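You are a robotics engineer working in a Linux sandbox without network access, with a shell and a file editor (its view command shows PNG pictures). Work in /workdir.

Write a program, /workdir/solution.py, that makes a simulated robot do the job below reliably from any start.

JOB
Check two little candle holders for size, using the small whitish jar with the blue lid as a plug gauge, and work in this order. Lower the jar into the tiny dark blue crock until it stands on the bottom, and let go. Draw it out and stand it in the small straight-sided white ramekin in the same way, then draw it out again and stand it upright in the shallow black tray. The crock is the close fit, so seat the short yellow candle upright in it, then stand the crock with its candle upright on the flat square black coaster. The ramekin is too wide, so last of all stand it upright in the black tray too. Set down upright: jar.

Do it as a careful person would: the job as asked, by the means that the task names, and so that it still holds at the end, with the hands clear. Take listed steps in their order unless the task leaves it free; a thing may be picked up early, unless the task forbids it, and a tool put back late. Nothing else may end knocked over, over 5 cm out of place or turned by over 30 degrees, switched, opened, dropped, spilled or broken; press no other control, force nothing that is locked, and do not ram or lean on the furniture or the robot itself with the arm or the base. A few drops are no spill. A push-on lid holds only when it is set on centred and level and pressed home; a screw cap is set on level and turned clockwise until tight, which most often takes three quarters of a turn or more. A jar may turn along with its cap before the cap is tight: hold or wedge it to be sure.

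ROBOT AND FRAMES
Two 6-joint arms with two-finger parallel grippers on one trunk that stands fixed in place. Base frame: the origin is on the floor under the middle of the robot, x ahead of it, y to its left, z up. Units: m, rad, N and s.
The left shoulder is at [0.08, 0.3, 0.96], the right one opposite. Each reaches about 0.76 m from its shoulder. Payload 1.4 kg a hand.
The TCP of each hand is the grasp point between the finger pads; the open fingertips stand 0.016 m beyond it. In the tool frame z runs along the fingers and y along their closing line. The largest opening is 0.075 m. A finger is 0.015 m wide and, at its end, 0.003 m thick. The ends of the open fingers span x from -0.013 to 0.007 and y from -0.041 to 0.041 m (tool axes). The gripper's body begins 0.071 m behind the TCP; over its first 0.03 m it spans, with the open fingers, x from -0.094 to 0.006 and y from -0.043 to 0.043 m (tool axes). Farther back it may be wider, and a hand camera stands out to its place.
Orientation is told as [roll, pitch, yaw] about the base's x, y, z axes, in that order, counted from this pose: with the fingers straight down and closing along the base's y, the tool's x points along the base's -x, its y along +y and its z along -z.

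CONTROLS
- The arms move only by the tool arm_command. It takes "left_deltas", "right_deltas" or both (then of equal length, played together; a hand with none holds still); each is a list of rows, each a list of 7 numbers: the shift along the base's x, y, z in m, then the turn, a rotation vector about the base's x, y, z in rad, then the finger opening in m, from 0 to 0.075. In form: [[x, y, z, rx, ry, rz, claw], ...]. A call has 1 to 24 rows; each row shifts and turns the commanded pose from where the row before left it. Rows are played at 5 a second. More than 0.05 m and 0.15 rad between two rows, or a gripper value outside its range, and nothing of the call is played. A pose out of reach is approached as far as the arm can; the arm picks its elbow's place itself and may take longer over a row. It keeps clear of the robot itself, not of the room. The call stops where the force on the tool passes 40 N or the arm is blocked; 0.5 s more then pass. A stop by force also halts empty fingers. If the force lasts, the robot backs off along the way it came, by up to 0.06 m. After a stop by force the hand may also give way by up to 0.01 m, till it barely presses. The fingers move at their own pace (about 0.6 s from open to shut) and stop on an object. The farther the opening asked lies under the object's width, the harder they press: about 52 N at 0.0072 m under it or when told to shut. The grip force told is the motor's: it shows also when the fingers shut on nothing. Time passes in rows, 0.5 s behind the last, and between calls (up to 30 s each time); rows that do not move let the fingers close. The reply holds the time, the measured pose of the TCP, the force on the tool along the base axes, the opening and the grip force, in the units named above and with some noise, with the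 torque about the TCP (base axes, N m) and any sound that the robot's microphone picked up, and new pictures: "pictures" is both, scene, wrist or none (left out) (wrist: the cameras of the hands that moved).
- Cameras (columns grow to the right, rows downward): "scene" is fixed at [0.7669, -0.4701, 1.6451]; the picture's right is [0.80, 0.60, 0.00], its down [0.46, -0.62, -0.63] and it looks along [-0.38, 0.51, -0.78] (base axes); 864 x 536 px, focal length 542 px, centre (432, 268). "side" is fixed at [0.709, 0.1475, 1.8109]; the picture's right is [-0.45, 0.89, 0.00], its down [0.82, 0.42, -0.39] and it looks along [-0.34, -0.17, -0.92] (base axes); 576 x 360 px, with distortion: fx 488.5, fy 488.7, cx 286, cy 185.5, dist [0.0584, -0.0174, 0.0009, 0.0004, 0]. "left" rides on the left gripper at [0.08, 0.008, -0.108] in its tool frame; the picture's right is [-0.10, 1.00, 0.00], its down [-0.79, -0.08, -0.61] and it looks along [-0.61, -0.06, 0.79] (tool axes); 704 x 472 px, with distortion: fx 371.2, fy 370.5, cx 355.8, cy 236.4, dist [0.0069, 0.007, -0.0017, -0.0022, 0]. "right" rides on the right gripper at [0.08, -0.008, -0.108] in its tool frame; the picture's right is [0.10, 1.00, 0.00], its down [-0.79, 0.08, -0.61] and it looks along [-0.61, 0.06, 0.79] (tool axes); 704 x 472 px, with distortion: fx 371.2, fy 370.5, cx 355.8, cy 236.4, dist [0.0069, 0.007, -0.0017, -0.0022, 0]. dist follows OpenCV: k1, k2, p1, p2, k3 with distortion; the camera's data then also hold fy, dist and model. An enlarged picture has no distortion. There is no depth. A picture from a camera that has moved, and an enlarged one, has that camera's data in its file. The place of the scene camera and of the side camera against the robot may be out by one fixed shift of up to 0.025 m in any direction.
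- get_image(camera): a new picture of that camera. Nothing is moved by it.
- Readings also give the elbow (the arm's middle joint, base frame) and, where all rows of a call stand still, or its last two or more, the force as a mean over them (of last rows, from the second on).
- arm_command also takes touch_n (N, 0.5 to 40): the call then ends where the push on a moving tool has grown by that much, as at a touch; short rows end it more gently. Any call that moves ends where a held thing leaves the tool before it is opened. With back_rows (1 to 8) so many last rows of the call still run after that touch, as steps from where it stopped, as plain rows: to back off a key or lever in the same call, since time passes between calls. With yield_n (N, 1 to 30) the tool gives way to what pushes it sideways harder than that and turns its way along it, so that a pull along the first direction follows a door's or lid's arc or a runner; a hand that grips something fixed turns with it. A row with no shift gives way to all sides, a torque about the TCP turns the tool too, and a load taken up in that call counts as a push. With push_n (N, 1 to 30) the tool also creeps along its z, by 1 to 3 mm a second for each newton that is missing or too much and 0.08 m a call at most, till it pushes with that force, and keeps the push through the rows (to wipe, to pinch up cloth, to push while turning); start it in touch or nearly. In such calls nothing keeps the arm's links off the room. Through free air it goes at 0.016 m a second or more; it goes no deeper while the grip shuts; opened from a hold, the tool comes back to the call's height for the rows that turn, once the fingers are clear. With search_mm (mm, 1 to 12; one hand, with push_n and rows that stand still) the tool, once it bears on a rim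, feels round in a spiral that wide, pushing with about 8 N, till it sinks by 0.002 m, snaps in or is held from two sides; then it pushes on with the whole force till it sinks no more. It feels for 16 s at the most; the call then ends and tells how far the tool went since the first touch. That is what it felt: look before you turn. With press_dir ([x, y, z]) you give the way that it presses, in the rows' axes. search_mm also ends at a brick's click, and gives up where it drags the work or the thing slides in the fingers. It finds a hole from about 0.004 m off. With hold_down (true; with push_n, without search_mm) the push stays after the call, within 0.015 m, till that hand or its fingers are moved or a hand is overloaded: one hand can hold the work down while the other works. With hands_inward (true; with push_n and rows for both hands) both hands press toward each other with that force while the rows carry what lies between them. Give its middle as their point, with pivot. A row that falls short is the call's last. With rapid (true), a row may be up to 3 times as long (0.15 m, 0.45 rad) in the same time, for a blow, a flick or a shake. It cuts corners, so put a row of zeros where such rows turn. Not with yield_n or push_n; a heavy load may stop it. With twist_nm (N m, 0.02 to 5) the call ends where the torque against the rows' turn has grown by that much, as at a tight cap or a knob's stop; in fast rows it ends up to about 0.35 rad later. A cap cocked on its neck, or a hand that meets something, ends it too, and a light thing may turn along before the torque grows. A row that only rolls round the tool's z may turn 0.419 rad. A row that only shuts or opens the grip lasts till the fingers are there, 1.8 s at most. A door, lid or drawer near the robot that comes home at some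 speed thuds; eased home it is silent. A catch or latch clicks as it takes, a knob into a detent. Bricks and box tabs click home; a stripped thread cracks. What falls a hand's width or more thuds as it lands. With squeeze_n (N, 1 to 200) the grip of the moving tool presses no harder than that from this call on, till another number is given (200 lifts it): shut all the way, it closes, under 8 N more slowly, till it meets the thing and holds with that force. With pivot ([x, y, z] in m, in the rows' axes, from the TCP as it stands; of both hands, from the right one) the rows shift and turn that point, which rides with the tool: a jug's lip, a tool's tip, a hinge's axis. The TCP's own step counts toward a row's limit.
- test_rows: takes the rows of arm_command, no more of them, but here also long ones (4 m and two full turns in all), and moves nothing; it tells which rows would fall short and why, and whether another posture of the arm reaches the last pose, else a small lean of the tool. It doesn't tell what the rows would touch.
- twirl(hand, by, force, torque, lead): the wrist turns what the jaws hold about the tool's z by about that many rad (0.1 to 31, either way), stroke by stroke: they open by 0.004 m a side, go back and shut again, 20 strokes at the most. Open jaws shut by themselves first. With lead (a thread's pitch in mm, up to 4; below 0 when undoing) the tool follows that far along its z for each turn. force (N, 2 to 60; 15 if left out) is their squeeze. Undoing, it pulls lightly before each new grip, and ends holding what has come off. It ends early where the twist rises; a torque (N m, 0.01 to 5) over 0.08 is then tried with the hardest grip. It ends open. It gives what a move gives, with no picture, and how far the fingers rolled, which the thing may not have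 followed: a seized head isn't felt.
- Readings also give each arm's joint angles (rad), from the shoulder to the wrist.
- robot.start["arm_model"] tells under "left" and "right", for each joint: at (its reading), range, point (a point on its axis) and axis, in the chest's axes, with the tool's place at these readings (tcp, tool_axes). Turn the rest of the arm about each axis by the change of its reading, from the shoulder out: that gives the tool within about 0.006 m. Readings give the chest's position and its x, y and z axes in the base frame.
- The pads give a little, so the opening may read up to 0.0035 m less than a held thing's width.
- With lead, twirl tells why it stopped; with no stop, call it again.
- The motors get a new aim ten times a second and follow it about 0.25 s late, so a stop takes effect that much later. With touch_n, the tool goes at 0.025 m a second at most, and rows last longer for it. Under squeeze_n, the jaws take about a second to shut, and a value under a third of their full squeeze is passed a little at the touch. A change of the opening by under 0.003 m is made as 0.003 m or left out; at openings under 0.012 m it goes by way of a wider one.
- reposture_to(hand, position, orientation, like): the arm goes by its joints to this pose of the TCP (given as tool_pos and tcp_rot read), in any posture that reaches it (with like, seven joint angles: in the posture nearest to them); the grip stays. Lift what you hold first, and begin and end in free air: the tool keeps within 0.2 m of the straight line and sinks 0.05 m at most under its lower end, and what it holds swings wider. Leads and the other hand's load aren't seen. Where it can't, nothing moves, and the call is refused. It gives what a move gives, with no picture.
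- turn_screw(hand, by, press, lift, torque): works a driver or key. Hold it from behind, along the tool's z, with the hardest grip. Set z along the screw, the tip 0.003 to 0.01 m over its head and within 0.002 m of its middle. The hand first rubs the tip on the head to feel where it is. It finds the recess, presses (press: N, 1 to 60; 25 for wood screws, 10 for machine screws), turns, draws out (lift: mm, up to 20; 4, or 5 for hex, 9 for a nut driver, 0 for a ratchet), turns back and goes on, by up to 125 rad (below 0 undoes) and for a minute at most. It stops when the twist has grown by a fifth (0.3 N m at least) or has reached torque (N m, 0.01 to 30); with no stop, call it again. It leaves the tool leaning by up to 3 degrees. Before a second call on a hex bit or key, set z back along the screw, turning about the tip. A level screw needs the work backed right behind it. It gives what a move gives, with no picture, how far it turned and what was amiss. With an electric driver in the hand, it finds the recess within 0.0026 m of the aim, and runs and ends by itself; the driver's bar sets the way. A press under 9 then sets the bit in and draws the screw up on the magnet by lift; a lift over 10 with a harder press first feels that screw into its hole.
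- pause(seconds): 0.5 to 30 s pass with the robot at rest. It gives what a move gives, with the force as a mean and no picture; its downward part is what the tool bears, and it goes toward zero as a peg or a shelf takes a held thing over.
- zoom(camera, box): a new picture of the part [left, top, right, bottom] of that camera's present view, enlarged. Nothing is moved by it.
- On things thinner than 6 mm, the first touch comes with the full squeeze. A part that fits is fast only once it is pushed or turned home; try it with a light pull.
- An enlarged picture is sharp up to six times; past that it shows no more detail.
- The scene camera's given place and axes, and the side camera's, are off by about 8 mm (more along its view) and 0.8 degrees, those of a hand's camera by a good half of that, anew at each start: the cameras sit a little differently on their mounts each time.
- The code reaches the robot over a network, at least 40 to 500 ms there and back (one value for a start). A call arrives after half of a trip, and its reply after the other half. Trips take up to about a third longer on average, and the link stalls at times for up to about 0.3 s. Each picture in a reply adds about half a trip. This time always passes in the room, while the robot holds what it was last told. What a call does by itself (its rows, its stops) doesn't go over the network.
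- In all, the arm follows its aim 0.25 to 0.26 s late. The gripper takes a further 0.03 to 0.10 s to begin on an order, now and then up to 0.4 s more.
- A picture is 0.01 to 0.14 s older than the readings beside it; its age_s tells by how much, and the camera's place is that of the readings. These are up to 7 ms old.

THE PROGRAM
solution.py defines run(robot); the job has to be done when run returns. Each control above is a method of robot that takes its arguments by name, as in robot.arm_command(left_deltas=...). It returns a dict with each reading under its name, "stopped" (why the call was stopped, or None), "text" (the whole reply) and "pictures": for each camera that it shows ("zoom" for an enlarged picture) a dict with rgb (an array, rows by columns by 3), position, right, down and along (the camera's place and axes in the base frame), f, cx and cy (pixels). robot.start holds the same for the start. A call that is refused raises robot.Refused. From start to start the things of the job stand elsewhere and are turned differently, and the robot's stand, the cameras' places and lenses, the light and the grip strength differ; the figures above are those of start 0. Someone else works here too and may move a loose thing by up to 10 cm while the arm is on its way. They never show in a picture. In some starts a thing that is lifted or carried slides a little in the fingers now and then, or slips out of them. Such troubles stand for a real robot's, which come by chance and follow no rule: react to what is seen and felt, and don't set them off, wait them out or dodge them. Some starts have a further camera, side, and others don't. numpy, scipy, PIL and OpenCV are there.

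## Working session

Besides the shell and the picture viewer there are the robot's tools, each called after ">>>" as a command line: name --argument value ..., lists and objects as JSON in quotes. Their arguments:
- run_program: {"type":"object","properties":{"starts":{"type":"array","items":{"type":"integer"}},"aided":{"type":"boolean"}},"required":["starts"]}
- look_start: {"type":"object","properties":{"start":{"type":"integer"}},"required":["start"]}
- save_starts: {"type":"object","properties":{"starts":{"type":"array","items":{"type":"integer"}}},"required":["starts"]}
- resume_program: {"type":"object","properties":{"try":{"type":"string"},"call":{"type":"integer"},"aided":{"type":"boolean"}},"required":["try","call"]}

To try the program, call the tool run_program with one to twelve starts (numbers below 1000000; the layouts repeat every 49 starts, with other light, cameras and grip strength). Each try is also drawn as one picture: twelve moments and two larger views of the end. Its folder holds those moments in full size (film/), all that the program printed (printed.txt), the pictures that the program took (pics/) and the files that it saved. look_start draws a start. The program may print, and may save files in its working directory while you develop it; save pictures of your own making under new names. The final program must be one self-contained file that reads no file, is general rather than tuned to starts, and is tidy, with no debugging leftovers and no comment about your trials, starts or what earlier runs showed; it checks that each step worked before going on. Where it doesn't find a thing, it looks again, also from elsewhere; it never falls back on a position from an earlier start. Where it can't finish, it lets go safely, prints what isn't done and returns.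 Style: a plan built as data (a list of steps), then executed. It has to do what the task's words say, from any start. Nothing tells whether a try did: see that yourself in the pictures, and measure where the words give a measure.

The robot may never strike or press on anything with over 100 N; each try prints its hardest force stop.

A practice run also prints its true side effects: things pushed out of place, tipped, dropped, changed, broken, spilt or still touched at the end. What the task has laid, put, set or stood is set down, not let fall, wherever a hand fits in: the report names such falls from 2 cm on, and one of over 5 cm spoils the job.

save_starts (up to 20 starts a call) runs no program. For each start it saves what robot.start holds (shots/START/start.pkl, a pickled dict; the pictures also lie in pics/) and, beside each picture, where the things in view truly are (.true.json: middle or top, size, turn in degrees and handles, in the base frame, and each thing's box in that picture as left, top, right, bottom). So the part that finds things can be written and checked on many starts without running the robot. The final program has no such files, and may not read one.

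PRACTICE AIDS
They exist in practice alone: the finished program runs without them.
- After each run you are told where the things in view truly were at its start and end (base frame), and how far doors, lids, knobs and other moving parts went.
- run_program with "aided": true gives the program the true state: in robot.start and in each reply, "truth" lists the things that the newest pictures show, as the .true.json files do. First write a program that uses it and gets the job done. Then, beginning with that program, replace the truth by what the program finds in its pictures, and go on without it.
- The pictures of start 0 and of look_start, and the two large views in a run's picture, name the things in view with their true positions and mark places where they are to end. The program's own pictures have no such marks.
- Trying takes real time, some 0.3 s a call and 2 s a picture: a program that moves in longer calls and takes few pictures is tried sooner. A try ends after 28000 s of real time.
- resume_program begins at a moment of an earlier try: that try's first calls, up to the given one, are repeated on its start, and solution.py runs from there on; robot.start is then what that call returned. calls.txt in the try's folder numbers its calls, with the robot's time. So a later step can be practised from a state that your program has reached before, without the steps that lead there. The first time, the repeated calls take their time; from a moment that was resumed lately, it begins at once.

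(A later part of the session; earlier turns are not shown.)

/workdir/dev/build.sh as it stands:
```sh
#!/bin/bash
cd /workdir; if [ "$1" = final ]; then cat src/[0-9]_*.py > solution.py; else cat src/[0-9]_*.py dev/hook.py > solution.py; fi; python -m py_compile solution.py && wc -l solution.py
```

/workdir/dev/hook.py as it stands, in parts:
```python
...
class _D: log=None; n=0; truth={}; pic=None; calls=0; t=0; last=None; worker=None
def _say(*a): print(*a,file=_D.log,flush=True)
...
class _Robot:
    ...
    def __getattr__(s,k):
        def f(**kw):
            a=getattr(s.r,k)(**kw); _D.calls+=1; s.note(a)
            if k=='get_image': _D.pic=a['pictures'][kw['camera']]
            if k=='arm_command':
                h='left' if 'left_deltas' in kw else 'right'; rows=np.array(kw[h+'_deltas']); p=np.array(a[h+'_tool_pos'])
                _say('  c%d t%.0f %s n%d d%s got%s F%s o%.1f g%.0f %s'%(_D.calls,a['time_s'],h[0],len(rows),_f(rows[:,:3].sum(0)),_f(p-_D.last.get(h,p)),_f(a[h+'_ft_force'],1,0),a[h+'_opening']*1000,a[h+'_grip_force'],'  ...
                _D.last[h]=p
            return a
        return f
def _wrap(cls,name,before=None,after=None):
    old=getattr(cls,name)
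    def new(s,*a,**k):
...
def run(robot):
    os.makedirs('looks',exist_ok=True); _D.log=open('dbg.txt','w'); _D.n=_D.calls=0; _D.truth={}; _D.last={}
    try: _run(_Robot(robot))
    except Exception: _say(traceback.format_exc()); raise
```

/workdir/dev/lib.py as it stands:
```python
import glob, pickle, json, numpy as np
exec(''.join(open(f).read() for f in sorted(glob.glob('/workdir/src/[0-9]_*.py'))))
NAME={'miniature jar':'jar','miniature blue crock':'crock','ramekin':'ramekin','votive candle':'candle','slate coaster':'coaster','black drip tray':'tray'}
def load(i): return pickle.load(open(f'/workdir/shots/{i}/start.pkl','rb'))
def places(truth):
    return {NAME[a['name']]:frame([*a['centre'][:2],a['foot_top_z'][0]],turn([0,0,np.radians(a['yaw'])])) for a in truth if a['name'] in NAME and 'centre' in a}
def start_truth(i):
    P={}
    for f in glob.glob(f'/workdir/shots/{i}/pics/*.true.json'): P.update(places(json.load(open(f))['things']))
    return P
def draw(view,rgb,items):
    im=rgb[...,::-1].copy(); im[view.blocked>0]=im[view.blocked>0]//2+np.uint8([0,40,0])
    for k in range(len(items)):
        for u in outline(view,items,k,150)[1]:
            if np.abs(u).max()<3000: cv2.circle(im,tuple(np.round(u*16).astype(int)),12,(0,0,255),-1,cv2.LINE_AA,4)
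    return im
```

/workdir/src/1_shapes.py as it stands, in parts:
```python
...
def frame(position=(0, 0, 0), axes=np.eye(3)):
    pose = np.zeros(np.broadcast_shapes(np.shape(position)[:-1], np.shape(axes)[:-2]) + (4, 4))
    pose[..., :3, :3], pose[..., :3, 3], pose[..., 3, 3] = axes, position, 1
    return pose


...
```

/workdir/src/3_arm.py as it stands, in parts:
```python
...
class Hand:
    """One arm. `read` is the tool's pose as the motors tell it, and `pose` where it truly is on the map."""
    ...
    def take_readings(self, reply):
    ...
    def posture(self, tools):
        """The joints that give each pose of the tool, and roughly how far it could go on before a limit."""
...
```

>>> run_program --starts '[1,2,3,4,5,6]' --aided true

```text
start 1: the program ran to its end; ended at 366 s after 224 calls; force stops 0; side effects: none; picture: runs/007_start1/film.png
truly, at the start (base frame, m): miniature jar middle [0.511, -0.046, 0.917], turned 179.0 degrees; ramekin top [0.623, -0.029, 0.888], turned -147.0 degrees; black drip tray middle [0.488, 0.249, 0.892], turned 71.0 degrees; votive candle middle [0.471, -0.115, 0.905], turned 148.0 degrees; miniature blue crock middle [0.674, -0.159, 0.908], turned 1.0 degrees; slate coaster middle [0.55, -0.266, 0.884], turned 28.0 degrees; ramekin middle [0.623, -0.029, 0.897], turned -147.0 degrees; canning table middle drawer middle [0.606, 0.35, 0.743], slid to 0.0 (shut 0.0, open 0.36); canning table right drawer middle [0.606, -0.243, 0.743], slid to 0.0 (shut 0.0, open 0.36); half-frozen pork cube middle [0.737, 0.403, 0.898], turned 150.0 degrees
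truly, at the end (base frame, m): miniature jar middle [0.454, 0.193, 0.921], turned -172.0 degrees; blue pot top [0.559, -0.27, 0.894], turned -9.0 degrees; ramekin top [0.501, 0.296, 0.892], turned -116.0 degrees; black drip tray middle [0.488, 0.249, 0.892], turned 71.0 degrees; votive candle middle [0.561, -0.27, 0.919], turned 127.0 degrees; miniature blue crock middle [0.559, -0.27, 0.916], turned -9.0 degrees; slate coaster middle [0.55, -0.266, 0.884], turned 28.0 degrees; ramekin middle [0.501, 0.296, 0.901], turned -116.0 degrees
truly, parts that move: canning table middle drawer slides from 0 (shut) to 360 (open) mm: 0 at the start, 0 to 0 on the way, 0 at the end; canning table right drawer slides from 0 (shut) to 360 (open) mm: 0 at the start, 0 to 0 on the way, 0 at the end; citrus press lever turns from 0 (shut) to 85 (open) degrees: 0 at the start, 0 to 0 on the way, 0 at the end; tortilla press lever turns from 0 (shut) to 100 (open) degrees: -0 at the start, -0 to -0 on the way, -0 at the end

start 2: the program ran to its end; ended at 318 s after 234 calls; force stops 0; side effects: none; picture: runs/007_start2/film.png
truly, at the start (base frame, m): miniature jar middle [0.434, -0.019, 0.917], turned 147.0 degrees; blue pot top [0.516, -0.117, 0.886], turned -26.0 degrees; ramekin top [0.585, 0.007, 0.888], turned -67.0 degrees; black drip tray middle [0.577, 0.137, 0.892], turned -179.0 degrees; votive candle middle [0.425, -0.261, 0.905], turned 75.0 degrees; miniature blue crock middle [0.516, -0.117, 0.908], turned -26.0 degrees; slate coaster middle [0.637, -0.198, 0.884], turned 179.0 degrees; ramekin middle [0.585, 0.007, 0.897], turned -67.0 degrees; canning table right drawer middle [0.606, -0.243, 0.743], slid to 0.0 (shut 0.0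, open 0.36); canning table middle drawer middle [0.606, 0.35, 0.743], slid to 0.0 (shut 0.0, open 0.36); half-frozen pork cube middle [0.737, 0.403, 0.898], turned 150.0 degrees
truly, at the end (base frame, m): miniature jar middle [0.624, 0.123, 0.921], turned 146.0 degrees; blue pot top [0.644, -0.2, 0.894], turned -36.0 degrees; ramekin top [0.537, 0.133, 0.892], turned -77.0 degrees; black drip tray middle [0.577, 0.137, 0.892], turned -179.0 degrees; votive candle middle [0.643, -0.199, 0.919], turned 80.0 degrees; miniature blue crock middle [0.644, -0.2, 0.916], turned -36.0 degrees; slate coaster middle [0.637, -0.198, 0.884], turned 179.0 degrees; ramekin middle [0.537, 0.133, 0.901], turned -77.0 degrees
truly, parts that move: canning table right drawer slides from 0 (shut) to 360 (open) mm: 0 at the start, 0 to 0 on the way, 0 at the end; canning table middle drawer slides from 0 (shut) to 360 (open) mm: 0 at the start, 0 to 0 on the way, 0 at the end; tortilla press lever turns from 0 (shut) to 100 (open) degrees: -0 at the start, -0 to -0 on the way, -0 at the end; citrus press lever turns from 0 (shut) to 85 (open) degrees: 0 at the start, 0 to 0 on the way, 0 at the end

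start 3: the program ran to its end; ended at 108 s after 77 calls; force stops 0; side effects: miniature jar is still touched; picture: runs/007_start3/film.png
truly, at the start (base frame, m): miniature jar middle [0.492, -0.083, 0.917], turned 9.0 degrees; blue pot top [0.621, -0.273, 0.886], turned 147.0 degrees; ramekin top [0.604, 0.132, 0.888], turned 96.0 degrees; black drip tray middle [0.523, 0.319, 0.892], turned -120.0 degrees; votive candle middle [0.568, -0.055, 0.905], turned 82.0 degrees; miniature blue crock middle [0.621, -0.273, 0.908], turned 147.0 degrees; slate coaster middle [0.449, -0.327, 0.884], turned 30.0 degrees; ramekin middle [0.604, 0.132, 0.897], turned 96.0 degrees; canning table middle drawer middle [0.606, 0.35, 0.743], slid to 0.0 (shut 0.0, open 0.36); canning table right drawer middle [0.606, -0.243, 0.743], slid to 0.0 (shut 0.0, open 0.36); half-frozen pork cube middle [0.737, 0.403, 0.898], turned 150.0 degrees
truly, at the end (base frame, m): miniature jar middle [0.558, 0.088, 0.989], turned 19.0 degrees; blue pot top [0.618, -0.275, 0.886], turned 146.0 degrees; ramekin top [0.604, 0.132, 0.888], turned 96.0 degrees; black drip tray middle [0.523, 0.319, 0.892], turned -120.0 degrees; votive candle middle [0.568, -0.055, 0.905], turned 82.0 degrees; miniature blue crock middle [0.618, -0.275, 0.908], turned 146.0 degrees; slate coaster middle [0.449, -0.327, 0.884], turned 30.0 degrees; ramekin middle [0.604, 0.132, 0.897], turned 96.0 degrees; masa dough ball middle [0.762, -0.034, 0.902]; dough plate middle [0.76, -0.035, 0.892], turned -90.0 degrees; tortilla press middle [0.861, 0.15, 0.907], turned -90.0 degrees; half-frozen pork cube middle [0.76, 0.364, 0.898], turned -90.0 degrees; half-frozen pork cube middle [0.737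, 0.403, 0.898], turned 150.0 degrees; canning table middle drawer middle [0.606, 0.35, 0.743], slid to 0.0 (shut 0.0, open 0.36); pork dish middle [0.76, 0.39, 0.895], turned -90.0 degrees; half-frozen pork cube middle [0.783, 0.403, 0.898], turned 30.0 degrees
truly, parts that move: canning table middle drawer slides from 0 (shut) to 360 (open) mm: 0 at the start, 0 to 0 on the way, 0 at the end; canning table right drawer slides from 0 (shut) to 360 (open) mm: 0 at the start, 0 to 0 on the way, 0 at the end; citrus press lever turns from 0 (shut) to 85 (open) degrees: 0 at the start, 0 to 0 on the way, 0 at the end
the right hand does not see the ramekin where it should be

start 4: the program ran to its end; ended at 53 s after 30 calls; force stops 0; side effects: miniature jar is still touched; picture: runs/007_start4/film.png
truly, at the start (base frame, m): miniature jar middle [0.567, 0.043, 0.917], turned 71.0 degrees; blue pot top [0.687, -0.08, 0.886], turned -5.0 degrees; ramekin top [0.661, 0.05, 0.888], turned -41.0 degrees; black drip tray middle [0.567, 0.252, 0.892], turned 52.0 degrees; votive candle middle [0.528, -0.148, 0.905], turned 61.0 degrees; miniature blue crock middle [0.687, -0.08, 0.908], turned -5.0 degrees; slate coaster middle [0.655, -0.34, 0.884], turned 167.0 degrees; ramekin middle [0.661, 0.05, 0.897], turned -41.0 degrees; canning table middle drawer middle [0.656, 0.4, 0.743], slid to 0.0 (shut 0.0, open 0.36); canning table right drawer middle [0.656, -0.193, 0.743], slid to 0.0 (shut 0.0, open 0.36); juice glass middle [0.81, -0.3, 0.925], turned -90.0 degrees; half-frozen pork cube middle [0.787, 0.453, 0.898], turned 150.0 degrees; half-frozen pork cube middle [0.81, 0.414, 0.898], turned -90.0 degrees; pork dish middle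 [0.81, 0.44, 0.895], turned -90.0 degrees
truly, at the end (base frame, m): miniature jar middle [0.629, -0.074, 1.016], turned 42.0 degrees; blue pot top [0.687, -0.08, 0.886], turned -5.0 degrees; ramekin top [0.661, 0.05, 0.888], turned -41.0 degrees; black drip tray middle [0.567, 0.252, 0.892], turned 52.0 degrees; votive candle middle [0.528, -0.148, 0.905], turned 61.0 degrees; miniature blue crock middle [0.687, -0.08, 0.908], turned -5.0 degrees; slate coaster middle [0.655, -0.34, 0.884], turned 167.0 degrees; ramekin middle [0.661, 0.05, 0.897], turned -41.0 degrees; masa dough ball middle [0.812, 0.016, 0.902]; dough plate middle [0.81, 0.015, 0.892], turned -90.0 degrees; juice glass middle [0.81, -0.3, 0.925], turned -90.0 degrees; canning table right drawer middle [0.656, -0.193, 0.743], slid to 0.0 (shut 0.0, open 0.36); citrus press middle [0.93, -0.16, 0.984], turned -90.0 degrees; citrus press lever middle [1.012, -0.16, 1.188], turned to 0.0 degrees (shut 0.0, open 85.0); tortilla press middle [0.911, 0.2, 0.907], turned -90.0 degrees
truly, parts that move: canning table middle drawer slides from 0 (shut) to 360 (open) mm: 0 at the start, 0 to 0 on the way, 0 at the end; canning table right drawer slides from 0 (shut) to 360 (open) mm: 0 at the start, 0 to 0 on the way, 0 at the end; citrus press lever turns from 0 (shut) to 85 (open) degrees: 0 at the start, 0 to 0 on the way, 0 at the end
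the right hand does not see the crock where it should be

start 5: the program ran to its end; ended at 204 s after 136 calls; force stops 0; side effects: none; picture: runs/007_start5/film.png
truly, at the start (base frame, m): miniature jar middle [0.443, -0.083, 0.917], turned -81.0 degrees; blue pot top [0.628, -0.151, 0.886], turned -83.0 degrees; ramekin top [0.545, -0.031, 0.888], turned 45.0 degrees; black drip tray middle [0.583, 0.221, 0.892], turned 89.0 degrees; votive candle middle [0.518, -0.148, 0.905], turned -125.0 degrees; miniature blue crock middle [0.628, -0.151, 0.908], turned -83.0 degrees; slate coaster middle [0.547, -0.282, 0.884], turned 178.0 degrees; ramekin middle [0.545, -0.031, 0.897], turned 45.0 degrees; canning table middle drawer middle [0.606, 0.35, 0.743], slid to 0.0 (shut 0.0, open 0.36); canning table right drawer middle [0.606, -0.243, 0.743], slid to 0.0 (shut 0.0, open 0.36); half-frozen pork cube middle [0.737, 0.403, 0.898], turned 150.0 degrees
truly, at the end (base frame, m): miniature jar middle [0.574, 0.158, 0.921], turned -61.0 degrees; blue pot top [0.631, -0.152, 0.886], turned -81.0 degrees; ramekin top [0.544, -0.029, 0.888], turned 45.0 degrees; black drip tray middle [0.583, 0.221, 0.892], turned 89.0 degrees; votive candle middle [0.563, -0.11, 0.905], turned -134.0 degrees; miniature blue crock middle [0.631, -0.152, 0.908], turned -81.0 degrees; slate coaster middle [0.547, -0.282, 0.884], turned 178.0 degrees; ramekin middle [0.544, -0.029, 0.897], turned 45.0 degrees; canning table right drawer middle [0.606, -0.243, 0.743], slid to 0.0 (shut 0.0, open 0.36); masa dough ball middle [0.762, -0.034, 0.902]; dough plate middle [0.76, -0.035, 0.892], turned -90.0 degrees; juice glass middle [0.76, -0.35, 0.925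], turned -90.0 degrees
truly, parts that move: canning table middle drawer slides from 0 (shut) to 360 (open) mm: 0 at the start, 0 to 0 on the way, 0 at the end; canning table right drawer slides from 0 (shut) to 360 (open) mm: 0 at the start, 0 to 0 on the way, 0 at the end; citrus press lever turns from 0 (shut) to 85 (open) degrees: 0 at the start, 0 to 0 on the way, 0 at the end
the candle has been moved

start 6: the program ran to its end; ended at 124 s after 89 calls; force stops 0; side effects: none; picture: runs/007_start6/film.png
truly, at the start (base frame, m): miniature jar middle [0.479, -0.017, 0.917], turned 38.0 degrees; blue pot top [0.555, -0.149, 0.886], turned -6.0 degrees; ramekin top [0.56, 0.07, 0.888], turned 90.0 degrees; black drip tray middle [0.447, 0.186, 0.892], turned 178.0 degrees; votive candle middle [0.453, -0.158, 0.905], turned -120.0 degrees; miniature blue crock middle [0.555, -0.149, 0.908], turned -6.0 degrees; slate coaster middle [0.52, -0.261, 0.884], turned -136.0 degrees; ramekin middle [0.56, 0.07, 0.897], turned 90.0 degrees; canning table middle drawer middle [0.556, 0.4, 0.743], slid to 0.0 (shut 0.0, open 0.36); canning table right drawer middle [0.556, -0.193, 0.743], slid to 0.0 (shut 0.0, open 0.36); half-frozen pork cube middle [0.687, 0.453, 0.898], turned 150.0 degrees; juice glass middle [0.71, -0.3, 0.925], turned -90.0 degrees; half-frozen pork cube middle [0.71, 0.414, 0.898], turned -90.0 degrees; pork dish middle [0.71, 0.44, 0.895], turned -90.0 degrees; half-frozen pork cube middle [0.733, 0.453, 0.898], turned 30.0 degrees
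truly, at the end (base frame, m): miniature jar middle [0.56, 0.07, 0.925], turned 48.0 degrees; blue pot top [0.554, -0.146, 0.886], turned -6.0 degrees; ramekin top [0.56, 0.07, 0.888], turned 90.0 degrees; black drip tray middle [0.447, 0.186, 0.892], turned 178.0 degrees; votive candle middle [0.453, -0.158, 0.905], turned -120.0 degrees; miniature blue crock middle [0.554, -0.146, 0.908], turned -6.0 degrees; slate coaster middle [0.52, -0.261, 0.884], turned -136.0 degrees; ramekin middle [0.56, 0.07, 0.897], turned 90.0 degrees; masa dough ball middle [0.712, 0.016, 0.902]; dough plate middle [0.71, 0.015, 0.892], turned -90.0 degrees; tortilla press middle [0.811, 0.2, 0.907], turned -90.0 degrees; canning table right drawer middle [0.556, -0.193, 0.743], slid to 0.0 (shut 0.0, open 0.36); citrus press middle [0.83, -0.16, 0.984], turned -90.0 degrees; half-frozen pork cube middle [0.71, 0.414, 0.898], turned -90.0 degrees; canning table middle drawer middle [0.556, 0.4, 0.743], slid to 0.0 (shut 0.0, open 0.36); juice glass middle [0.71, -0.3, 0.925], turned -90.0 degrees
truly, parts that move: canning table middle drawer slides from 0 (shut) to 360 (open) mm: 0 at the start, 0 to 0 on the way, 0 at the end; canning table right drawer slides from 0 (shut) to 360 (open) mm: 0 at the start, 0 to 0 on the way, 0 at the end; citrus press lever turns from 0 (shut) to 85 (open) degrees: 0 at the start, 0 to 0 on the way, 0 at the end
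the right arm is at the end of its reach
```

```bash
cd /workdir/runs; for d in 007_*; do echo == $d; grep -h 'MOVE\|SETBACK\|moved \[.[a-z]\|FAIL' $d/dbg.txt | cut -c1-150 | sed 's/maperr.*//'; grep '^  c' $d/dbg.txt | grep -v 'g[0-9-]* $' | cut -c1-250; done
```

```text
== 007_start1
MOVE right jar > crock [0 0 0] tilt 55 effort 1.0
MOVE right jar > crock [0 0 0] tilt 55 effort 1.2
MOVE right jar > ramekin [0 0 0] tilt 60 effort 1.7
MOVE right jar > tray [-65 12 0] tilt 55 effort 1.3
MOVE right candle > crock [0 0 0] tilt 55 effort 1.0
MOVE right crock > coaster [0 0 0] tilt 50 effort 0.7
MOVE left ramekin > tray [45 12 0] tilt 50 effort 1.0
MOVE left ramekin > tray [45 12 0] tilt 50 effort 0.9
== 007_start2
MOVE right jar > crock [0 0 0] tilt 30 effort 0.0
MOVE right jar > crock [0 0 0] tilt 30 effort 0.0
MOVE right jar > ramekin [0 0 0] tilt 50 effort 0.7
W c51 unseen [] moved ['tray[3 9]'] 
W c70 unseen ['crock', 'candle'] moved ['ramekin[-4 -8]'] 
MOVE left jar > tray [45 -12 0] tilt 50 effort 0.8
MOVE left jar > tray [45 -12 0] tilt 50 effort 0.7
MOVE right candle > crock [0 0 0] tilt 30 effort 0.0
MOVE right crock > coaster [0 0 0] tilt 40 effort 0.2
W c189 unseen [] moved ['tray[3 10]'] 
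MOVE left ramekin > tray [-45 0 0] tilt 45 effort 0.5
== 007_start3
MOVE right jar > crock [0 0 0] tilt 45 effort 0.4
MOVE right jar > crock [0 0 0] tilt 45 effort 0.4
MOVE right jar > ramekin [0 0 0] tilt 65 effort 3.5
SETBACK c77 the right hand does not see the ramekin where it should be
L14 c77 r ramekin: jar 0.75/0.6 ram 0.00/0.0 tra 0.77/0.4 | jump[-0.2 1.0 1.2][-0.0 -0.1 -0.0] slip[0.0 0.0 0.0] lean1.3 rel[-46.4 -40.1 95.6] true[-4
== 007_start4
MOVE right jar > crock [0 0 0] tilt 65 effort 5.5
MOVE right jar > crock [0 0 0] tilt 65 effort 2.9
W c29 unseen ['tray'] moved ['ramekin[-8 2]'] 
SETBACK c30 the right hand does not see the crock where it should be
L5 c30 r crock: jar 0.78/0.8 cro 0.00/0.0 | jump[0.6 -0.3 -0.1][0.0 -0.0 0.1] slip[0.0 0.0 0.0] lean2.1 rel[-59.7 3.3 108.2] true[-58 6 108] 0.2s FAIL
== 007_start5
MOVE right jar > crock [0 0 0] tilt 45 effort 0.4
MOVE right jar > crock [0 0 0] tilt 50 effort 0.7
MOVE right jar > ramekin [0 0 0] tilt 50 effort 0.7
MOVE left jar > tray [-65 12 0] tilt 45 effort 0.4
W c100 unseen ['ramekin', 'crock', 'candle', 'coaster'] moved ['tray[1 10]'] 
MOVE left jar > tray [-65 12 0] tilt 45 effort 0.4
MOVE right candle > crock [0 0 0] tilt 45 effort 0.4
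W c136 unseen ['coaster'] moved ['candle[45 35]'] 
SETBACK c136 the candle has been moved
== 007_start6
MOVE right jar > crock [0 0 0] tilt 35 effort 0.1
MOVE right jar > crock [0 0 0] tilt 35 effort 0.1
MOVE right jar > ramekin [0 0 0] tilt 55 effort 1.1
SETBACK c89 the right arm is at the end of its reach
```

```bash
cd /workdir/runs; tail -12 007_start6/dbg.txt | cut -c1-200; tail -4 007_start6/calls.txt | cut -c1-600; grep -h '^L' 007_start[12]/dbg.txt | cut -c1-210 | awk 'NR%2==0' | sed 's/| jump.*slip/slip/' | head -50
```

```text
  c79 t113 r n1 d[-0.8 -0.1 -10.9] got[-1.5 0.8 -8.5] F[2 1 1] o39.4 g32 
  c80 t114 r n1 d[1.2 -0.8 -9.9] got[0.8 -0.6 -8.4] F[0 -0 1] o39.4 g32 
L17 c81 r ramekin: jar 0.77/0.7 ram 0.91/0.6 tra 0.97/0.3 | jump[0.5 1.1 0.2][0.0 -0.1 -0.1] slip[0.3 -0.0 -0.2] lean0.8 rel[-0.8 1.5 44.6] true[-2 2 48] 0.3s 
  c82 t116 r n1 d[0.3 -0.9 -4.9] got[-0.1 0.0 -9.3] F[-4 -3 0] o39.4 g31 
  c83 t117 r n1 d[1.4 -1.5 -0.5] got[1.0 -0.9 -3.9] F[0 1 1] o39.4 g32 
  c84 t118 r n1 d[0.4 -0.6 3.4] got[1.0 0.2 0.3] F[4 2 -0] o39.4 g31 
  c85 t119 r n1 d[-0.6 -0.8 3.1] got[0.1 -0.3 0.0] F[4 3 -1] o39.4 g31 
  c86 t120 r n1 d[-0.7 -0.5 3.1] got[-0.7 -1.2 -1.0] F[1 2 -2] o39.4 g32 
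L18 c87 r ramekin: jar 0.74/0.6 ram 0.90/0.6 tra 0.93/0.4 | jump[0.5 1.0 -0.7][-0.0 0.0 -0.2] slip[0.4 -0.0 -0.2] lean1.1 rel[-1.0 0.0 29.9] true[-1 1 34] 0.3s 
  c88 t121 r n2 d[0.5 -0.3 -5.1] got[-0.2 -0.5 -3.7] F[6 6 1] o39.4 g31 
  c89 t124 r n4 d[0.0 0.0 0.0] got[-1.3 0.8 -2.0] F[0 0 0] o74.5 g0 
SETBACK c89 the right arm is at the end of its reach
86 119.5 s arm_command
87 119.7 s get_image
88 121.3 s arm_command
89 123.8 s arm_command
L2 c11 r jar: ram 0.73/0.7 cro 0.83/1.0 jar 0.82/0.8 tra 0.99/0.6 | jump[-1.5 1.3 -2.8][-0.2 -0.1 -0.1] 0.3s 
L4 c17 r jar: ram 0.87/0.5 cro 0.83/0.6 can 0.25/0.6 jar 0.71/1.0 tra 0.95/0.5 | jump[0.3 -0.1 -0.0][-0.0 0.0 -0.1] 0.4s 
L6 c27 r crock: jar 0.82/0.7 ram 0.10/0.2 cro 0.94/0.2 slip[-0.1 0.1 0.2] lean0.3 rel[-23.0 -4.3 78.8] true[-23 -5 79] 0.3s 
L8 c36 r crock: jar 0.80/0.5 ram 0.07/0.2 cro 0.95/0.5 tra 0.00/0.0 slip[0.2 0.1 0.1] lean0.7 rel[0.4 -0.5 51.0] true[1 -1 52] 0.4s 
L10 c49 r jar: ram 0.19/0.5 cro 0.94/0.6 jar 0.85/0.6 | jump[-0.4 -0.6 -0.5][-0.0 0.1 -0.2] z4.9 lean0.6 0.3s 
L12 c57 r jar: ram 0.68/0.4 cro 0.91/0.7 jar 0.75/0.6 | jump[-1.0 1.4 0.7][-0.1 -0.0 0.1] 0.3s 
L14 c76 r ramekin: jar 0.75/0.7 ram 0.87/0.3 cro 0.25/0.8 slip[0.4 -0.1 -1.0] lean1.1 rel[-54.5 1.9 71.3] true[-54 2 73] 0.3s 
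L16 c83 r ramekin: jar 0.84/0.7 ram 0.98/0.2 cro 0.41/0.6 slip[-0.1 -0.1 0.2] lean0.5 rel[0.2 -0.4 59.3] true[2 0 62] 0.3s 
L18 c88 r ramekin: jar 0.82/0.5 ram 0.83/0.6 cro 0.66/0.7 slip[0.1 -0.0 0.0] lean1.5 rel[-0.2 0.2 33.3] true[2 0 37] 0.3s 
L20 c95 r jar: ram 0.82/0.6 cro 0.87/0.8 jar 0.75/0.8 | jump[-0.4 1.3 1.0][-0.2 0.1 0.2] 0.2s 
L22 c103 r jar: ram 0.51/0.7 cro 0.50/0.5 jar 0.58/0.8 | jump[0.4 -0.4 -0.5][0.3 0.2 -0.1] 0.3s 
L24 c116 r tray: jar 0.80/0.8 tra 0.86/0.7 slip[0.1 -0.2 -0.6] lean1.0 rel[-49.2 -76.7 64.6] true[-51 -79 64] 0.3s 
L26 c125 r jar: tra 0.89/0.8 jar 0.80/0.9 | jump[-0.7 -1.5 0.9][0.1 -0.1 0.1] z5.9 lean0.6 0.3s 
L28 c131 r candle: ram 0.36/0.3 cro 0.77/0.8 can 0.79/1.0 tra 0.81/0.4 coa 0.96/0.5 | jump[0.2 -0.3 -0.1][0.0 -0.1 0.1] 0.4s 
L30 c140 r crock: can 0.85/0.8 ram 0.95/0.4 cro 0.92/0.6 slip[-0.1 -0.1 -1.2] lean0.8 rel[-56.9 -8.9 87.2] true[-58 -11 88] 0.3s 
L32 c146 r crock: can 0.93/0.8 cro 0.93/0.6 tra 0.00/0.0 slip[-0.1 -0.0 0.1] lean0.1 rel[1.1 0.3 55.8] true[0 -1 57] 0.3s 
L34 c159 r candle: ram 0.93/0.4 cro 0.91/0.8 can 0.00/0.5 | jump[0.9 0.2 0.5][-0.1 -0.0 -0.0] z5.3 lean2.4 0.2s 
L36 c166 r crock: ram 0.77/0.5 cro 0.91/0.9 can 0.00/0.5 | jump[0.5 1.0 -0.6][-0.0 0.2 0.0] 0.3s 
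L38 c178 r coaster: cro 0.72/0.6 can 0.76/0.5 ram 0.81/1.0 coa 0.95/0.7 slip[-1.5 -0.2 2.4] lean0.2 rel[-65.7 -0.8 68.3] true[-66 -3 66] 0.5s 
L40 c184 r coaster: cro 0.73/0.6 can 0.71/0.5 ram 0.77/0.4 coa 0.78/0.5 slip[-0.0 -0.2 0.0] lean0.5 rel[9.7 -2.4 37.6] true[9 -3 36] 0.4s 
L42 c193 l ramekin: ram 0.86/1.0 tra 0.51/0.2 coa 0.43/0.5 cro 0.06/0.1 can 0.00/0.0 | jump[-0.3 0.6 -8.0][4.9 -0.9 -3.1] 0.7s 
L44 c201 l ramekin: ram 0.82/1.0 coa 0.01/0.3 cro 0.41/0.3 | jump[0.3 0.0 -0.4][0.2 0.1 -0.1] 0.3s 
L46 c210 l tray: ram 0.71/0.7 tra 0.45/0.6 jar 0.59/0.9 slip[-0.2 0.2 -1.0] lean0.4 rel[-57.2 40.2 49.2] true[-56 42 47] 0.4s 
L48 c219 l tray: ram 0.80/0.6 tra 0.77/0.5 jar 0.64/0.4 slip[-0.4 -0.0 -0.2] lean0.1 rel[4.5 46.4 15.4] true[6 48 12] 0.4s 
L1 c8 r jar: ram 0.48/1.0 cro 0.93/0.5 jar 0.88/1.0 tra 0.56/0.5 coa 0.83/1.0 | jump[6.4 -32.9 -14.0][-4.6 3.2 -0.4] 0.7s 
L3 c16 r jar: ram 0.49/0.6 cro 0.71/0.7 jar 0.77/1.0 tra 0.76/0.6 | jump[1.3 0.7 0.4][0.2 0.4 -0.0] 0.3s 
L5 c29 r crock: jar 0.71/0.9 ram 0.64/0.7 cro 0.79/0.4 tra 0.68/0.9 coa 1.00/1.0 slip[0.5 0.1 -0.2] lean0.4 rel[-57.7 -10.5 91.9] true[-56 -10 93] 0.5s 
L7 c36 r crock: jar 0.77/0.9 ram 0.68/1.0 cro 0.69/0.5 tra 0.83/0.6 coa 1.00/1.0 slip[-0.1 0.1 0.2] lean0.1 rel[1.9 -0.1 69.8] true[2 0 70] 0.5s 
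L9 c45 r crock: jar 0.77/0.6 ram 0.64/0.9 cro 0.74/0.7 tra 0.83/0.6 coa 0.98/1.0 slip[0.1 -0.1 -0.1] lean0.1 rel[0.3 -0.7 21.6] true[0 0 22] 0.5s 
L11 c52 r jar: ram 0.61/1.0 cro 0.83/0.7 tra 0.65/0.7 coa 0.83/1.0 jar 0.92/0.7 | jump[0.3 -0.8 -1.1][0.3 0.2 0.0] 0.4s 
L13 c58 r jar: ram 0.45/1.0 cro 0.71/0.7 tra 0.92/0.5 coa 0.75/1.0 jar 0.83/0.7 | jump[1.2 0.8 -0.3][0.0 0.1 -0.1] 0.4s 
L15 c74 r ramekin: jar 0.90/0.8 ram 0.81/0.5 tra 0.98/0.4 slip[0.2 -0.1 -0.2] lean0.1 rel[-20.3 -13.2 66.4] true[-19 -13 70] 0.4s 
L17 c82 r ramekin: jar 0.83/0.7 ram 0.86/0.6 tra 0.93/0.4 slip[0.4 -0.1 -0.4] lean0.8 rel[0.8 0.2 42.2] true[2 1 45] 0.3s 
L19 c90 r jar: ram 0.96/0.5 tra 0.95/0.4 jar 0.91/0.8 | jump[0.7 0.1 0.1][0.2 -0.1 0.0] z5.9 lean0.4 0.3s 
L21 c99 l jar: ram 0.78/0.6 cro 0.88/1.0 tra 0.60/0.2 coa 1.00/0.8 jar 0.89/0.8 | jump[-6.7 -4.9 -3.0][-0.3 -1.2 0.6] 0.4s 
L23 c109 l jar: ram 0.58/0.7 cro 0.99/0.5 tra 0.60/0.2 coa 1.00/1.0 jar 0.73/0.8 | jump[0.7 -0.7 -0.3][0.0 -0.0 -0.1] 0.5s 
L25 c123 l tray: jar 0.76/0.8 ram 0.95/0.9 tra 0.46/0.3 coa 1.00/0.5 slip[-0.2 0.0 0.4] lean0.4 rel[23.7 -3.9 60.4] true[16 -2 64] 0.5s 
L27 c130 l jar: ram 0.91/0.9 tra 0.36/0.3 coa 1.00/0.6 jar 0.89/0.9 | jump[-0.2 -0.2 -2.5][-0.5 -0.0 -0.2] z0.7 lean0.5 0.4s 
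L29 c138 r candle: ram 0.84/0.9 cro 0.88/0.6 can 0.81/1.0 tra 0.44/0.2 coa 0.00/0.8 jar 0.94/0.2 | jump[1.6 1.0 -1.0][0.1 -0.0 0.1] 0.5s 
L31 c150 r crock: can 0.93/0.7 ram 0.84/0.9 cro 0.51/0.3 tra 0.76/0.8 coa 1.00/1.0 jar 0.90/1.0 slip[-0.6 0.2 0.6] lean0.9 rel[-57.0 -21.4 82.8] true[-57 -25 84] 0.6s 
L33 c159 r crock: can 0.92/0.7 ram 0.79/1.0 cro 0.73/0.7 tra 0.84/0.5 coa 0.98/1.0 jar 0.88/1.0 slip[0.1 0.0 -0.1] lean0.3 rel[0.9 -0.9 58.1] true[0 -1 59] 0.5s 
L35 c171 r candle: ram 0.82/0.9 cro 0.85/1.0 tra 0.78/0.6 coa 0.97/1.0 jar 0.80/0.6 can 0.97/0.5 | jump[0.5 -0.9 -0.6][0.1 -0.3 -0.1] z5.9 lean1.2 0.4s 
L37 c180 r crock: ram 0.72/0.7 cro 0.87/1.0 tra 0.96/0.4 coa 0.98/1.0 jar 0.69/0.3 can 0.00/0.5 | jump[1.3 1.0 0.7][0.0 0.0 -0.0] 0.5s 
L39 c190 r coaster: cro 0.87/0.7 can 0.00/0.6 ram 0.81/0.4 coa 0.85/0.7 slip[-0.4 -0.1 0.1] lean1.7 rel[-57.6 -7.3 68.9] true[-56 -9 66] 0.4s 
L41 c196 r coaster: cro 0.92/0.7 can 0.00/0.6 coa 0.99/0.5 slip[-0.0 -0.1 0.1] lean0.1 rel[1.3 -3.4 38.9] true[3 -3 36] 0.3s 
L43 c206 l ramekin: ram 0.88/1.0 tra 0.65/0.4 coa 0.67/0.8 jar 0.75/1.0 cro 0.78/0.9 can 0.00/0.6 | jump[3.6 0.7 0.2][0.5 -0.5 0.0] 0.5s 
L45 c212 l ramekin: ram 0.76/0.8 tra 0.71/0.4 coa 0.71/0.5 jar 0.88/0.5 cro 0.78/0.8 can 0.00/0.5 | jump[0.1 -0.6 -0.6][0.1 0.0 0.1] 0.5s 
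L47 c224 l tray: ram 0.71/0.8 tra 0.52/0.7 coa 0.90/0.8 jar 0.91/0.6 cro 0.72/0.9 can 0.00/0.5 slip[0.1 -0.0 -0.2] lean0.2 rel[-67.6 8.9 44.0] true[-69 9 42] 0.6s 
L49 c232 l ramekin: tra 0.29/0.9 coa 0.90/0.8 jar 0.92/0.8 cro 0.75/0.9 can 0.00/0.5 ram 0.86/1.0 | jump[1.0 -0.2 0.0][0.0 -0.2 -0.1] z6.0 lean0.1 0.6s 
```

```bash
cd /workdir; python - <<'E'
s=open('dev/hook.py').read()
s=s.replace("                _D.last[h]=p\n","""                _D.last[h]=p
                if 'reach' in a['text'] or a['stopped']: _say('  TEXT',a['text'][:300].replace('\\n',' | '))
                pickle.dump((_D.calls,h,rows,{q:w for q,w in kw.items() if 'deltas' not in q},{q:w for q,w in a.items() if q not in('pictures','truth')}),_D.moves); _D.moves.flush()
""")
s=s.replace("_D.log=open('dbg.txt','w');","_D.log=open('dbg.txt','w'); _D.moves=open('moves.pkl','wb'); pickle.dump({q:w for q,w in robot.start.items() if q!='truth'},_D.moves);")
open('dev/hook.py','w').write(s)
E
cat > solution.py <<'E'
def run(robot):
    r=robot.arm_command(right_deltas=[[0]*6+[0.075]]*4,squeeze_n=35); print(r['text'])
    print(robot.test_rows(right_deltas=[[0,0,0,0,0,0,0.075],[0.01,0.007,0,0,0,0,0.075],[0.01,0.007,0,0,0,0,0.075],[0.01,0.007,0,0,0,0,0.075]])['text'])
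    r=robot.arm_command(right_deltas=[[0]*6+[0.075]]*4); print(r['text'][:200])
E
cd dev; cat > t9.py <<'E'
from lib import *
import types
np.set_printoptions(precision=1,suppress=True,linewidth=150)
L=pickle.load(open('../runs/005_start6/log.pkl','rb'))
rb=types.SimpleNamespace(start=L[0]); H={h:Hand(rb,h) for h in ('left','right')}; last=None
for k,r in enumerate(L[1:]):
    if 'hand' in r and r['hand']=='right':
        h=H['right']; h.take_readings(r); qc=h.posture(frame(*r['cmd'])).angles; q=h.posture(h.read).angles
        if last is not None and (k<32 or k>77): print(k,r['tag'][:6],'dcmd',(qc-last)*1000,'lag',(qc-q)*1000)
        last=qc
E
python t9.py
```

```text
1  dcmd [-104.5  -72.9 -191.7 -173.7  -50.4  -89.9] lag [-1.  -9.2 -2.8 -2.9 -5.9 -4.9]
4  dcmd [ 355.8  431.3 -301.5 -480.9   37.2   87. ] lag [  2.6   7.   -1.5 -19.    5.3  -1.5]
5 s2 dcmd [ 0.  -1.4 10.1 -8.6  0.   0. ] lag [  2.6   5.4   6.2 -15.    3.4  -1.5]
6 s2 dcmd [ 0.  -1.3  9.9 -8.6  0.   0. ] lag [  1.8   2.   10.7 -11.1   2.2  -2.8]
7 s2 dcmd [ 0.  -1.2  9.8 -8.5  0.   0. ] lag [  1.9   1.2   6.1 -10.8   2.9  -2. ]
8 s2 dcmd [ 0.  -1.2  9.7 -8.5  0.   0. ] lag [  2.2  -0.9  15.4 -15.    2.5  -2.5]
9 s2 dcmd [ 0.  -1.1  9.5 -8.4  0.   0. ] lag [  1.8  -1.6   8.9 -12.7   2.9  -2.1]
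10 s2 dcmd [ 0.  -1.   9.4 -8.4  0.   0. ] lag [  1.5  -2.7  17.1 -16.8   2.7  -2.3]
11 s2 dcmd [ 0.  -0.9  9.3 -8.4  0.   0. ] lag [  1.3  -1.9   7.2 -10.8   1.8  -3.2]
12 s2 dcmd [ 0.  -0.8  9.2 -8.3  0.   0. ] lag [  1.4  -3.4  10.7 -12.6   3.3  -1.7]
13 s2 dcmd [ 0.   0.8 -9.2  8.3  0.   0. ] lag [ 1.6 -2.5  1.8 -4.7  3.4 -1.5]
14 s2 dcmd [ 0.   0.9 -9.3  8.4  0.   0. ] lag [ 0.4 -1.8 -7.2  3.6  0.6 -2.4]
15 s2 dcmd [ 0.   1.  -9.4  8.4  0.   0. ] lag [-0.2  0.9 -9.7  7.4  0.1 -2.8]
16 s2 dcmd [ 0.   1.1 -9.5  8.4  0.   0. ] lag [  0.2   0.1 -10.2   6.7   0.4  -2.6]
17 s2 dcmd [ 0.   1.2 -9.7  8.5  0.   0. ] lag [  0.9   2.4 -12.2   8.4   2.   -2. ]
18 s2 dcmd [ 0.   1.2 -9.8  8.5  0.   0. ] lag [ 0.3  3.6 -3.5  5.5  1.2 -1.8]
19 s2 dcmd [ 0.   1.3 -9.9  8.6  0.   0. ] lag [ 0.7  4.5 -8.   7.1  1.5 -1.5]
20 s2 dcmd [  0.    1.4 -10.1   8.6   0.    0. ] lag [-0.1  3.9 -8.2  5.8  0.2 -2.8]
21 s2 dcmd [  0.    1.5 -10.2   8.7   0.    0. ] lag [ 1.4  4.9 -2.1  2.8  2.3 -1.7]
22 s2 dcmd [ 0.  -1.5 10.2 -8.7  0.   0. ] lag [ 0.5  4.6  5.8 -3.8  0.7 -2.3]
23 s2 dcmd [ 0.  -1.4 10.1 -8.6  0.   0. ] lag [ 0.3  5.1  7.7 -7.1  0.5 -2.5]
24 s2 dcmd [ 0.  -1.3  9.9 -8.6  0.   0. ] lag [  0.7   1.9  13.6 -12.    0.8  -2.2]
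25 s2 dcmd [ 0.  -1.2  9.8 -8.5  0.   0. ] lag [ 0.6  2.6  3.8 -9.8  1.7 -2.3]
26 s2 dcmd [ 0.  -1.2  9.7 -8.5  0.   0. ] lag [  0.4   0.3  12.6 -13.3   1.6  -2.4]
27 s2 dcmd [ 0.  -1.1  9.5 -8.4  0.   0. ] lag [  1.1  -1.4  11.  -13.1   2.1  -1.9]
28 s2 dcmd [ 0.  -1.   9.4 -8.4  0.   0. ] lag [ 0.5 -1.2  8.8 -9.1  0.7 -2.3]
29 s0 dcmd [ 1.2 -8.4 12.  -3.6  0.8  0.8] lag [  1.4  -9.4  12.  -11.    1.3  -1.7]
30 s0 dcmd [ 1.2 -8.4 11.8 -3.5  0.8  0.8] lag [  2.1 -16.6  12.8 -11.6   3.1   0.3]
31 s0 dcmd [ 1.2 -8.3 11.7 -3.4  0.8  0.8] lag [  2.6 -14.4  11.2 -12.2   2.5   0.6]
78 finger dcmd [0. 0. 0. 0. 0. 0.] lag [ -2.  -10.1  -0.8   6.1   6.6   6.6]
79 finger dcmd [0. 0. 0. 0. 0. 0.] lag [ -3.2 -10.2  -0.2   4.9   1.1   7.3]
80 finger dcmd [0. 0. 0. 0. 0. 0.] lag [-3.2 -9.6 -0.6  4.6  0.6  2.9]
81 finger dcmd [0. 0. 0. 0. 0. 0.] lag [-3.2 -8.7 -1.6  5.5 -0.5  1.2]
82 finger dcmd [0. 0. 0. 0. 0. 0.] lag [ -3.1 -10.3   1.3   0.2  -1.    1. ]
83 finger dcmd [0. 0. 0. 0. 0. 0.] lag [-2.3 -9.9  1.7 -0.5 -0.6  1.7]
84 view_j dcmd [ 449.8  463.6 -474.7  126.5  -71.9 -125.1] lag [  0.9  20.4 -26.6  16.6  -4.1  -4.7]
86 view_j dcmd [ -61.8  -68.7   60.6 -175.1 -292.5 -409.1] lag [-3.5 -9.4 -2.2 -4.7 -8.8 -7.3]
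88 view_j dcmd [ 152.2 -213.4  461.5 -213.9  534.4  779.7] lag [  1.1 -14.8  13.8   0.1   0.7   3.1]
90 view_c dcmd [-388.2  261.5 -396.5  242.4 -241.9 -370.4] lag [ -1.   12.1 -14.5  13.2  -5.9  -9.9]
92 view_c dcmd [ -67.   -61.7   56.7 -175.4 -311.9 -401.8] lag [ -3.9 -15.2  -3.2   2.   -7.7  -6.2]
94 view_c dcmd [ 161.3 -185.1  413.7 -192.5  569.9  766.4] lag [  2.  -14.4   7.4   9.3   0.6   3.8]
96 view_c dcmd [ -43.7  -98.4   35.4  303.2 -258.1 -364.7] lag [ -3.4 -13.5   6.   10.4  -3.8 -10.4]
98 view_c dcmd [ -19.5  142.6 -315.8  190.7 -158.3 -429.3] lag [-4.6 10.2 -8.4  7.9 -7.  -4.9]
100 view_c dcmd [  99.6 -268.9  504.9 -305.4  335.1  822.5] lag [ 3.8 -8.8  6.5 -4.2  6.3  6.3]
102 view_r dcmd [ 210.   571.6 -668.8 -311.6 -176.9 -393.3] lag [  2.7  10.   -1.2 -12.7  -8.7  -6.5]
104 view_r dcmd [ -96.3   49.7  -51.  -132.1 -445.2 -302.7] lag [-4.1  9.6 -3.8 -6.7 -8.4 -5.7]
106 view_r dcmd [ 217.9 -232.2  401.6 -174.6  837.2  570.3] lag [  1.9 -18.6   6.7   7.4  -0.9   4.7]
108 view_c dcmd [-673.9  -81.2 -102.8  783.4 -391.9 -267.3] lag [ -4.5   9.1 -10.5   8.3 -10.8 -10.4]
110 view_c dcmd [ -40.    10.2   12.2 -120.2 -219.3 -426.3] lag [ -6.    7.8   3.8  -1.9 -10.3  -8.2]
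112 view_c dcmd [ 117.2 -177.3  242.6  -51.8  407.8  811. ] lag [ -0.  -21.9  22.   -0.3   2.8   4.9]
114  dcmd [-264.8 -308.3   10.5  296.9 -231.9 -478.1] lag [ -7.  -15.2   1.3   5.3  -9.6 -12.4]
```

>>> resume_program --try "007_start6" --call 88

```text
start 6: the program ran to its end; ended at 126 s after 3 calls; force stops 0; side effects: none; picture: runs/008_start6/film.png
truly, at the start (base frame, m): miniature jar middle [0.479, -0.017, 0.917], turned 38.0 degrees; blue pot top [0.555, -0.149, 0.886], turned -6.0 degrees; ramekin top [0.56, 0.07, 0.888], turned 90.0 degrees; black drip tray middle [0.447, 0.186, 0.892], turned 178.0 degrees; votive candle middle [0.453, -0.158, 0.905], turned -120.0 degrees; miniature blue crock middle [0.555, -0.149, 0.908], turned -6.0 degrees; slate coaster middle [0.52, -0.261, 0.884], turned -136.0 degrees; ramekin middle [0.56, 0.07, 0.897], turned 90.0 degrees; canning table middle drawer middle [0.556, 0.4, 0.743], slid to 0.0 (shut 0.0, open 0.36); canning table right drawer middle [0.556, -0.193, 0.743], slid to 0.0 (shut 0.0, open 0.36); half-frozen pork cube middle [0.687, 0.453, 0.898], turned 150.0 degrees; juice glass middle [0.71, -0.3, 0.925], turned -90.0 degrees; half-frozen pork cube middle [0.71, 0.414, 0.898], turned -90.0 degrees; pork dish middle [0.71, 0.44, 0.895], turned -90.0 degrees; half-frozen pork cube middle [0.733, 0.453, 0.898], turned 30.0 degrees
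truly, at the end (base frame, m): miniature jar middle [0.56, 0.07, 0.925], turned 48.0 degrees; blue pot top [0.554, -0.146, 0.886], turned -6.0 degrees; ramekin top [0.56, 0.07, 0.888], turned 90.0 degrees; black drip tray middle [0.447, 0.186, 0.892], turned 178.0 degrees; votive candle middle [0.453, -0.158, 0.905], turned -120.0 degrees; miniature blue crock middle [0.554, -0.146, 0.908], turned -6.0 degrees; slate coaster middle [0.52, -0.261, 0.884], turned -136.0 degrees; ramekin middle [0.56, 0.07, 0.897], turned 90.0 degrees; masa dough ball middle [0.712, 0.016, 0.902]; dough plate middle [0.71, 0.015, 0.892], turned -90.0 degrees; tortilla press middle [0.811, 0.2, 0.907], turned -90.0 degrees; canning table right drawer middle [0.556, -0.193, 0.743], slid to 0.0 (shut 0.0, open 0.36); citrus press middle [0.83, -0.16, 0.984], turned -90.0 degrees; half-frozen pork cube middle [0.71, 0.414, 0.898], turned -90.0 degrees; canning table middle drawer middle [0.556, 0.4, 0.743], slid to 0.0 (shut 0.0, open 0.36); juice glass middle [0.71, -0.3, 0.925], turned -90.0 degrees
truly, parts that move: canning table middle drawer slides from 0 (shut) to 360 (open) mm: 0 at the start, 0 to 0 on the way, 0 at the end; canning table right drawer slides from 0 (shut) to 360 (open) mm: 0 at the start, 0 to 0 on the way, 0 at the end
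time_s: 123.8
left_tool_pos: [0.1428, 0.5314, 1.0544]
left_tcp_rot: [0.006, -0.497, 1.22]
left_ft_force: [0.3, -0.2, 0.0]
left_mean force: [0.19, 0.05, -0.16]
left_moment: [-0.03, 0.03, -0.04]
left_opening: 0.075
left_grip_force: 0.0
left_joint angles: [-1.225, -0.347, 0.0, 1.841, 1.15, 1.573, -0.003]
left_elbow: [0.0359, 0.234, 1.2079]
right_tool_pos: [0.5571, 0.063, 0.9546]
right_tcp_rot: [0.024, -0.976, 0.681]
right_ft_force: [-0.7, 0.5, -0.5]
right_mean force: [-0.31, -0.36, 0.0]
right_moment: [-0.01, -0.03, 0.01]
right_opening: 0.0745
right_grip_force: 0.0
right_joint angles: [0.611, 0.709, 0.0, 1.241, 0.22, 1.489, -0.038]
right_elbow: [0.2171, -0.19, 1.16]
right hand out of reach, approached as far as the arm can: row 1 (row 1: the arm can't take that pose from this posture; short by 0.0 m and 0.052 rad)
right joints allow a turn about the tool's z of: [2.094, -1.92]
chest position: [-0.0002, -0.0001, 0.96]
chest axes: [[1.0, 0.0, 0.0], [0.0, 1.0, 0.0], [0.0, 0.0, 1.0]]
every row is in reach
time_s: 125.5
left_tool_pos: [0.1428, 0.5314, 1.0545]
left_tcp_rot: [0.006, -0.497, 1.22]
left_ft_force: [0.1, 0.1, -0.8]
left_mean force: [0.28, -0.33, -0.15]
left_moment: [-0.02, 0.05, -0.01]
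left_o
```

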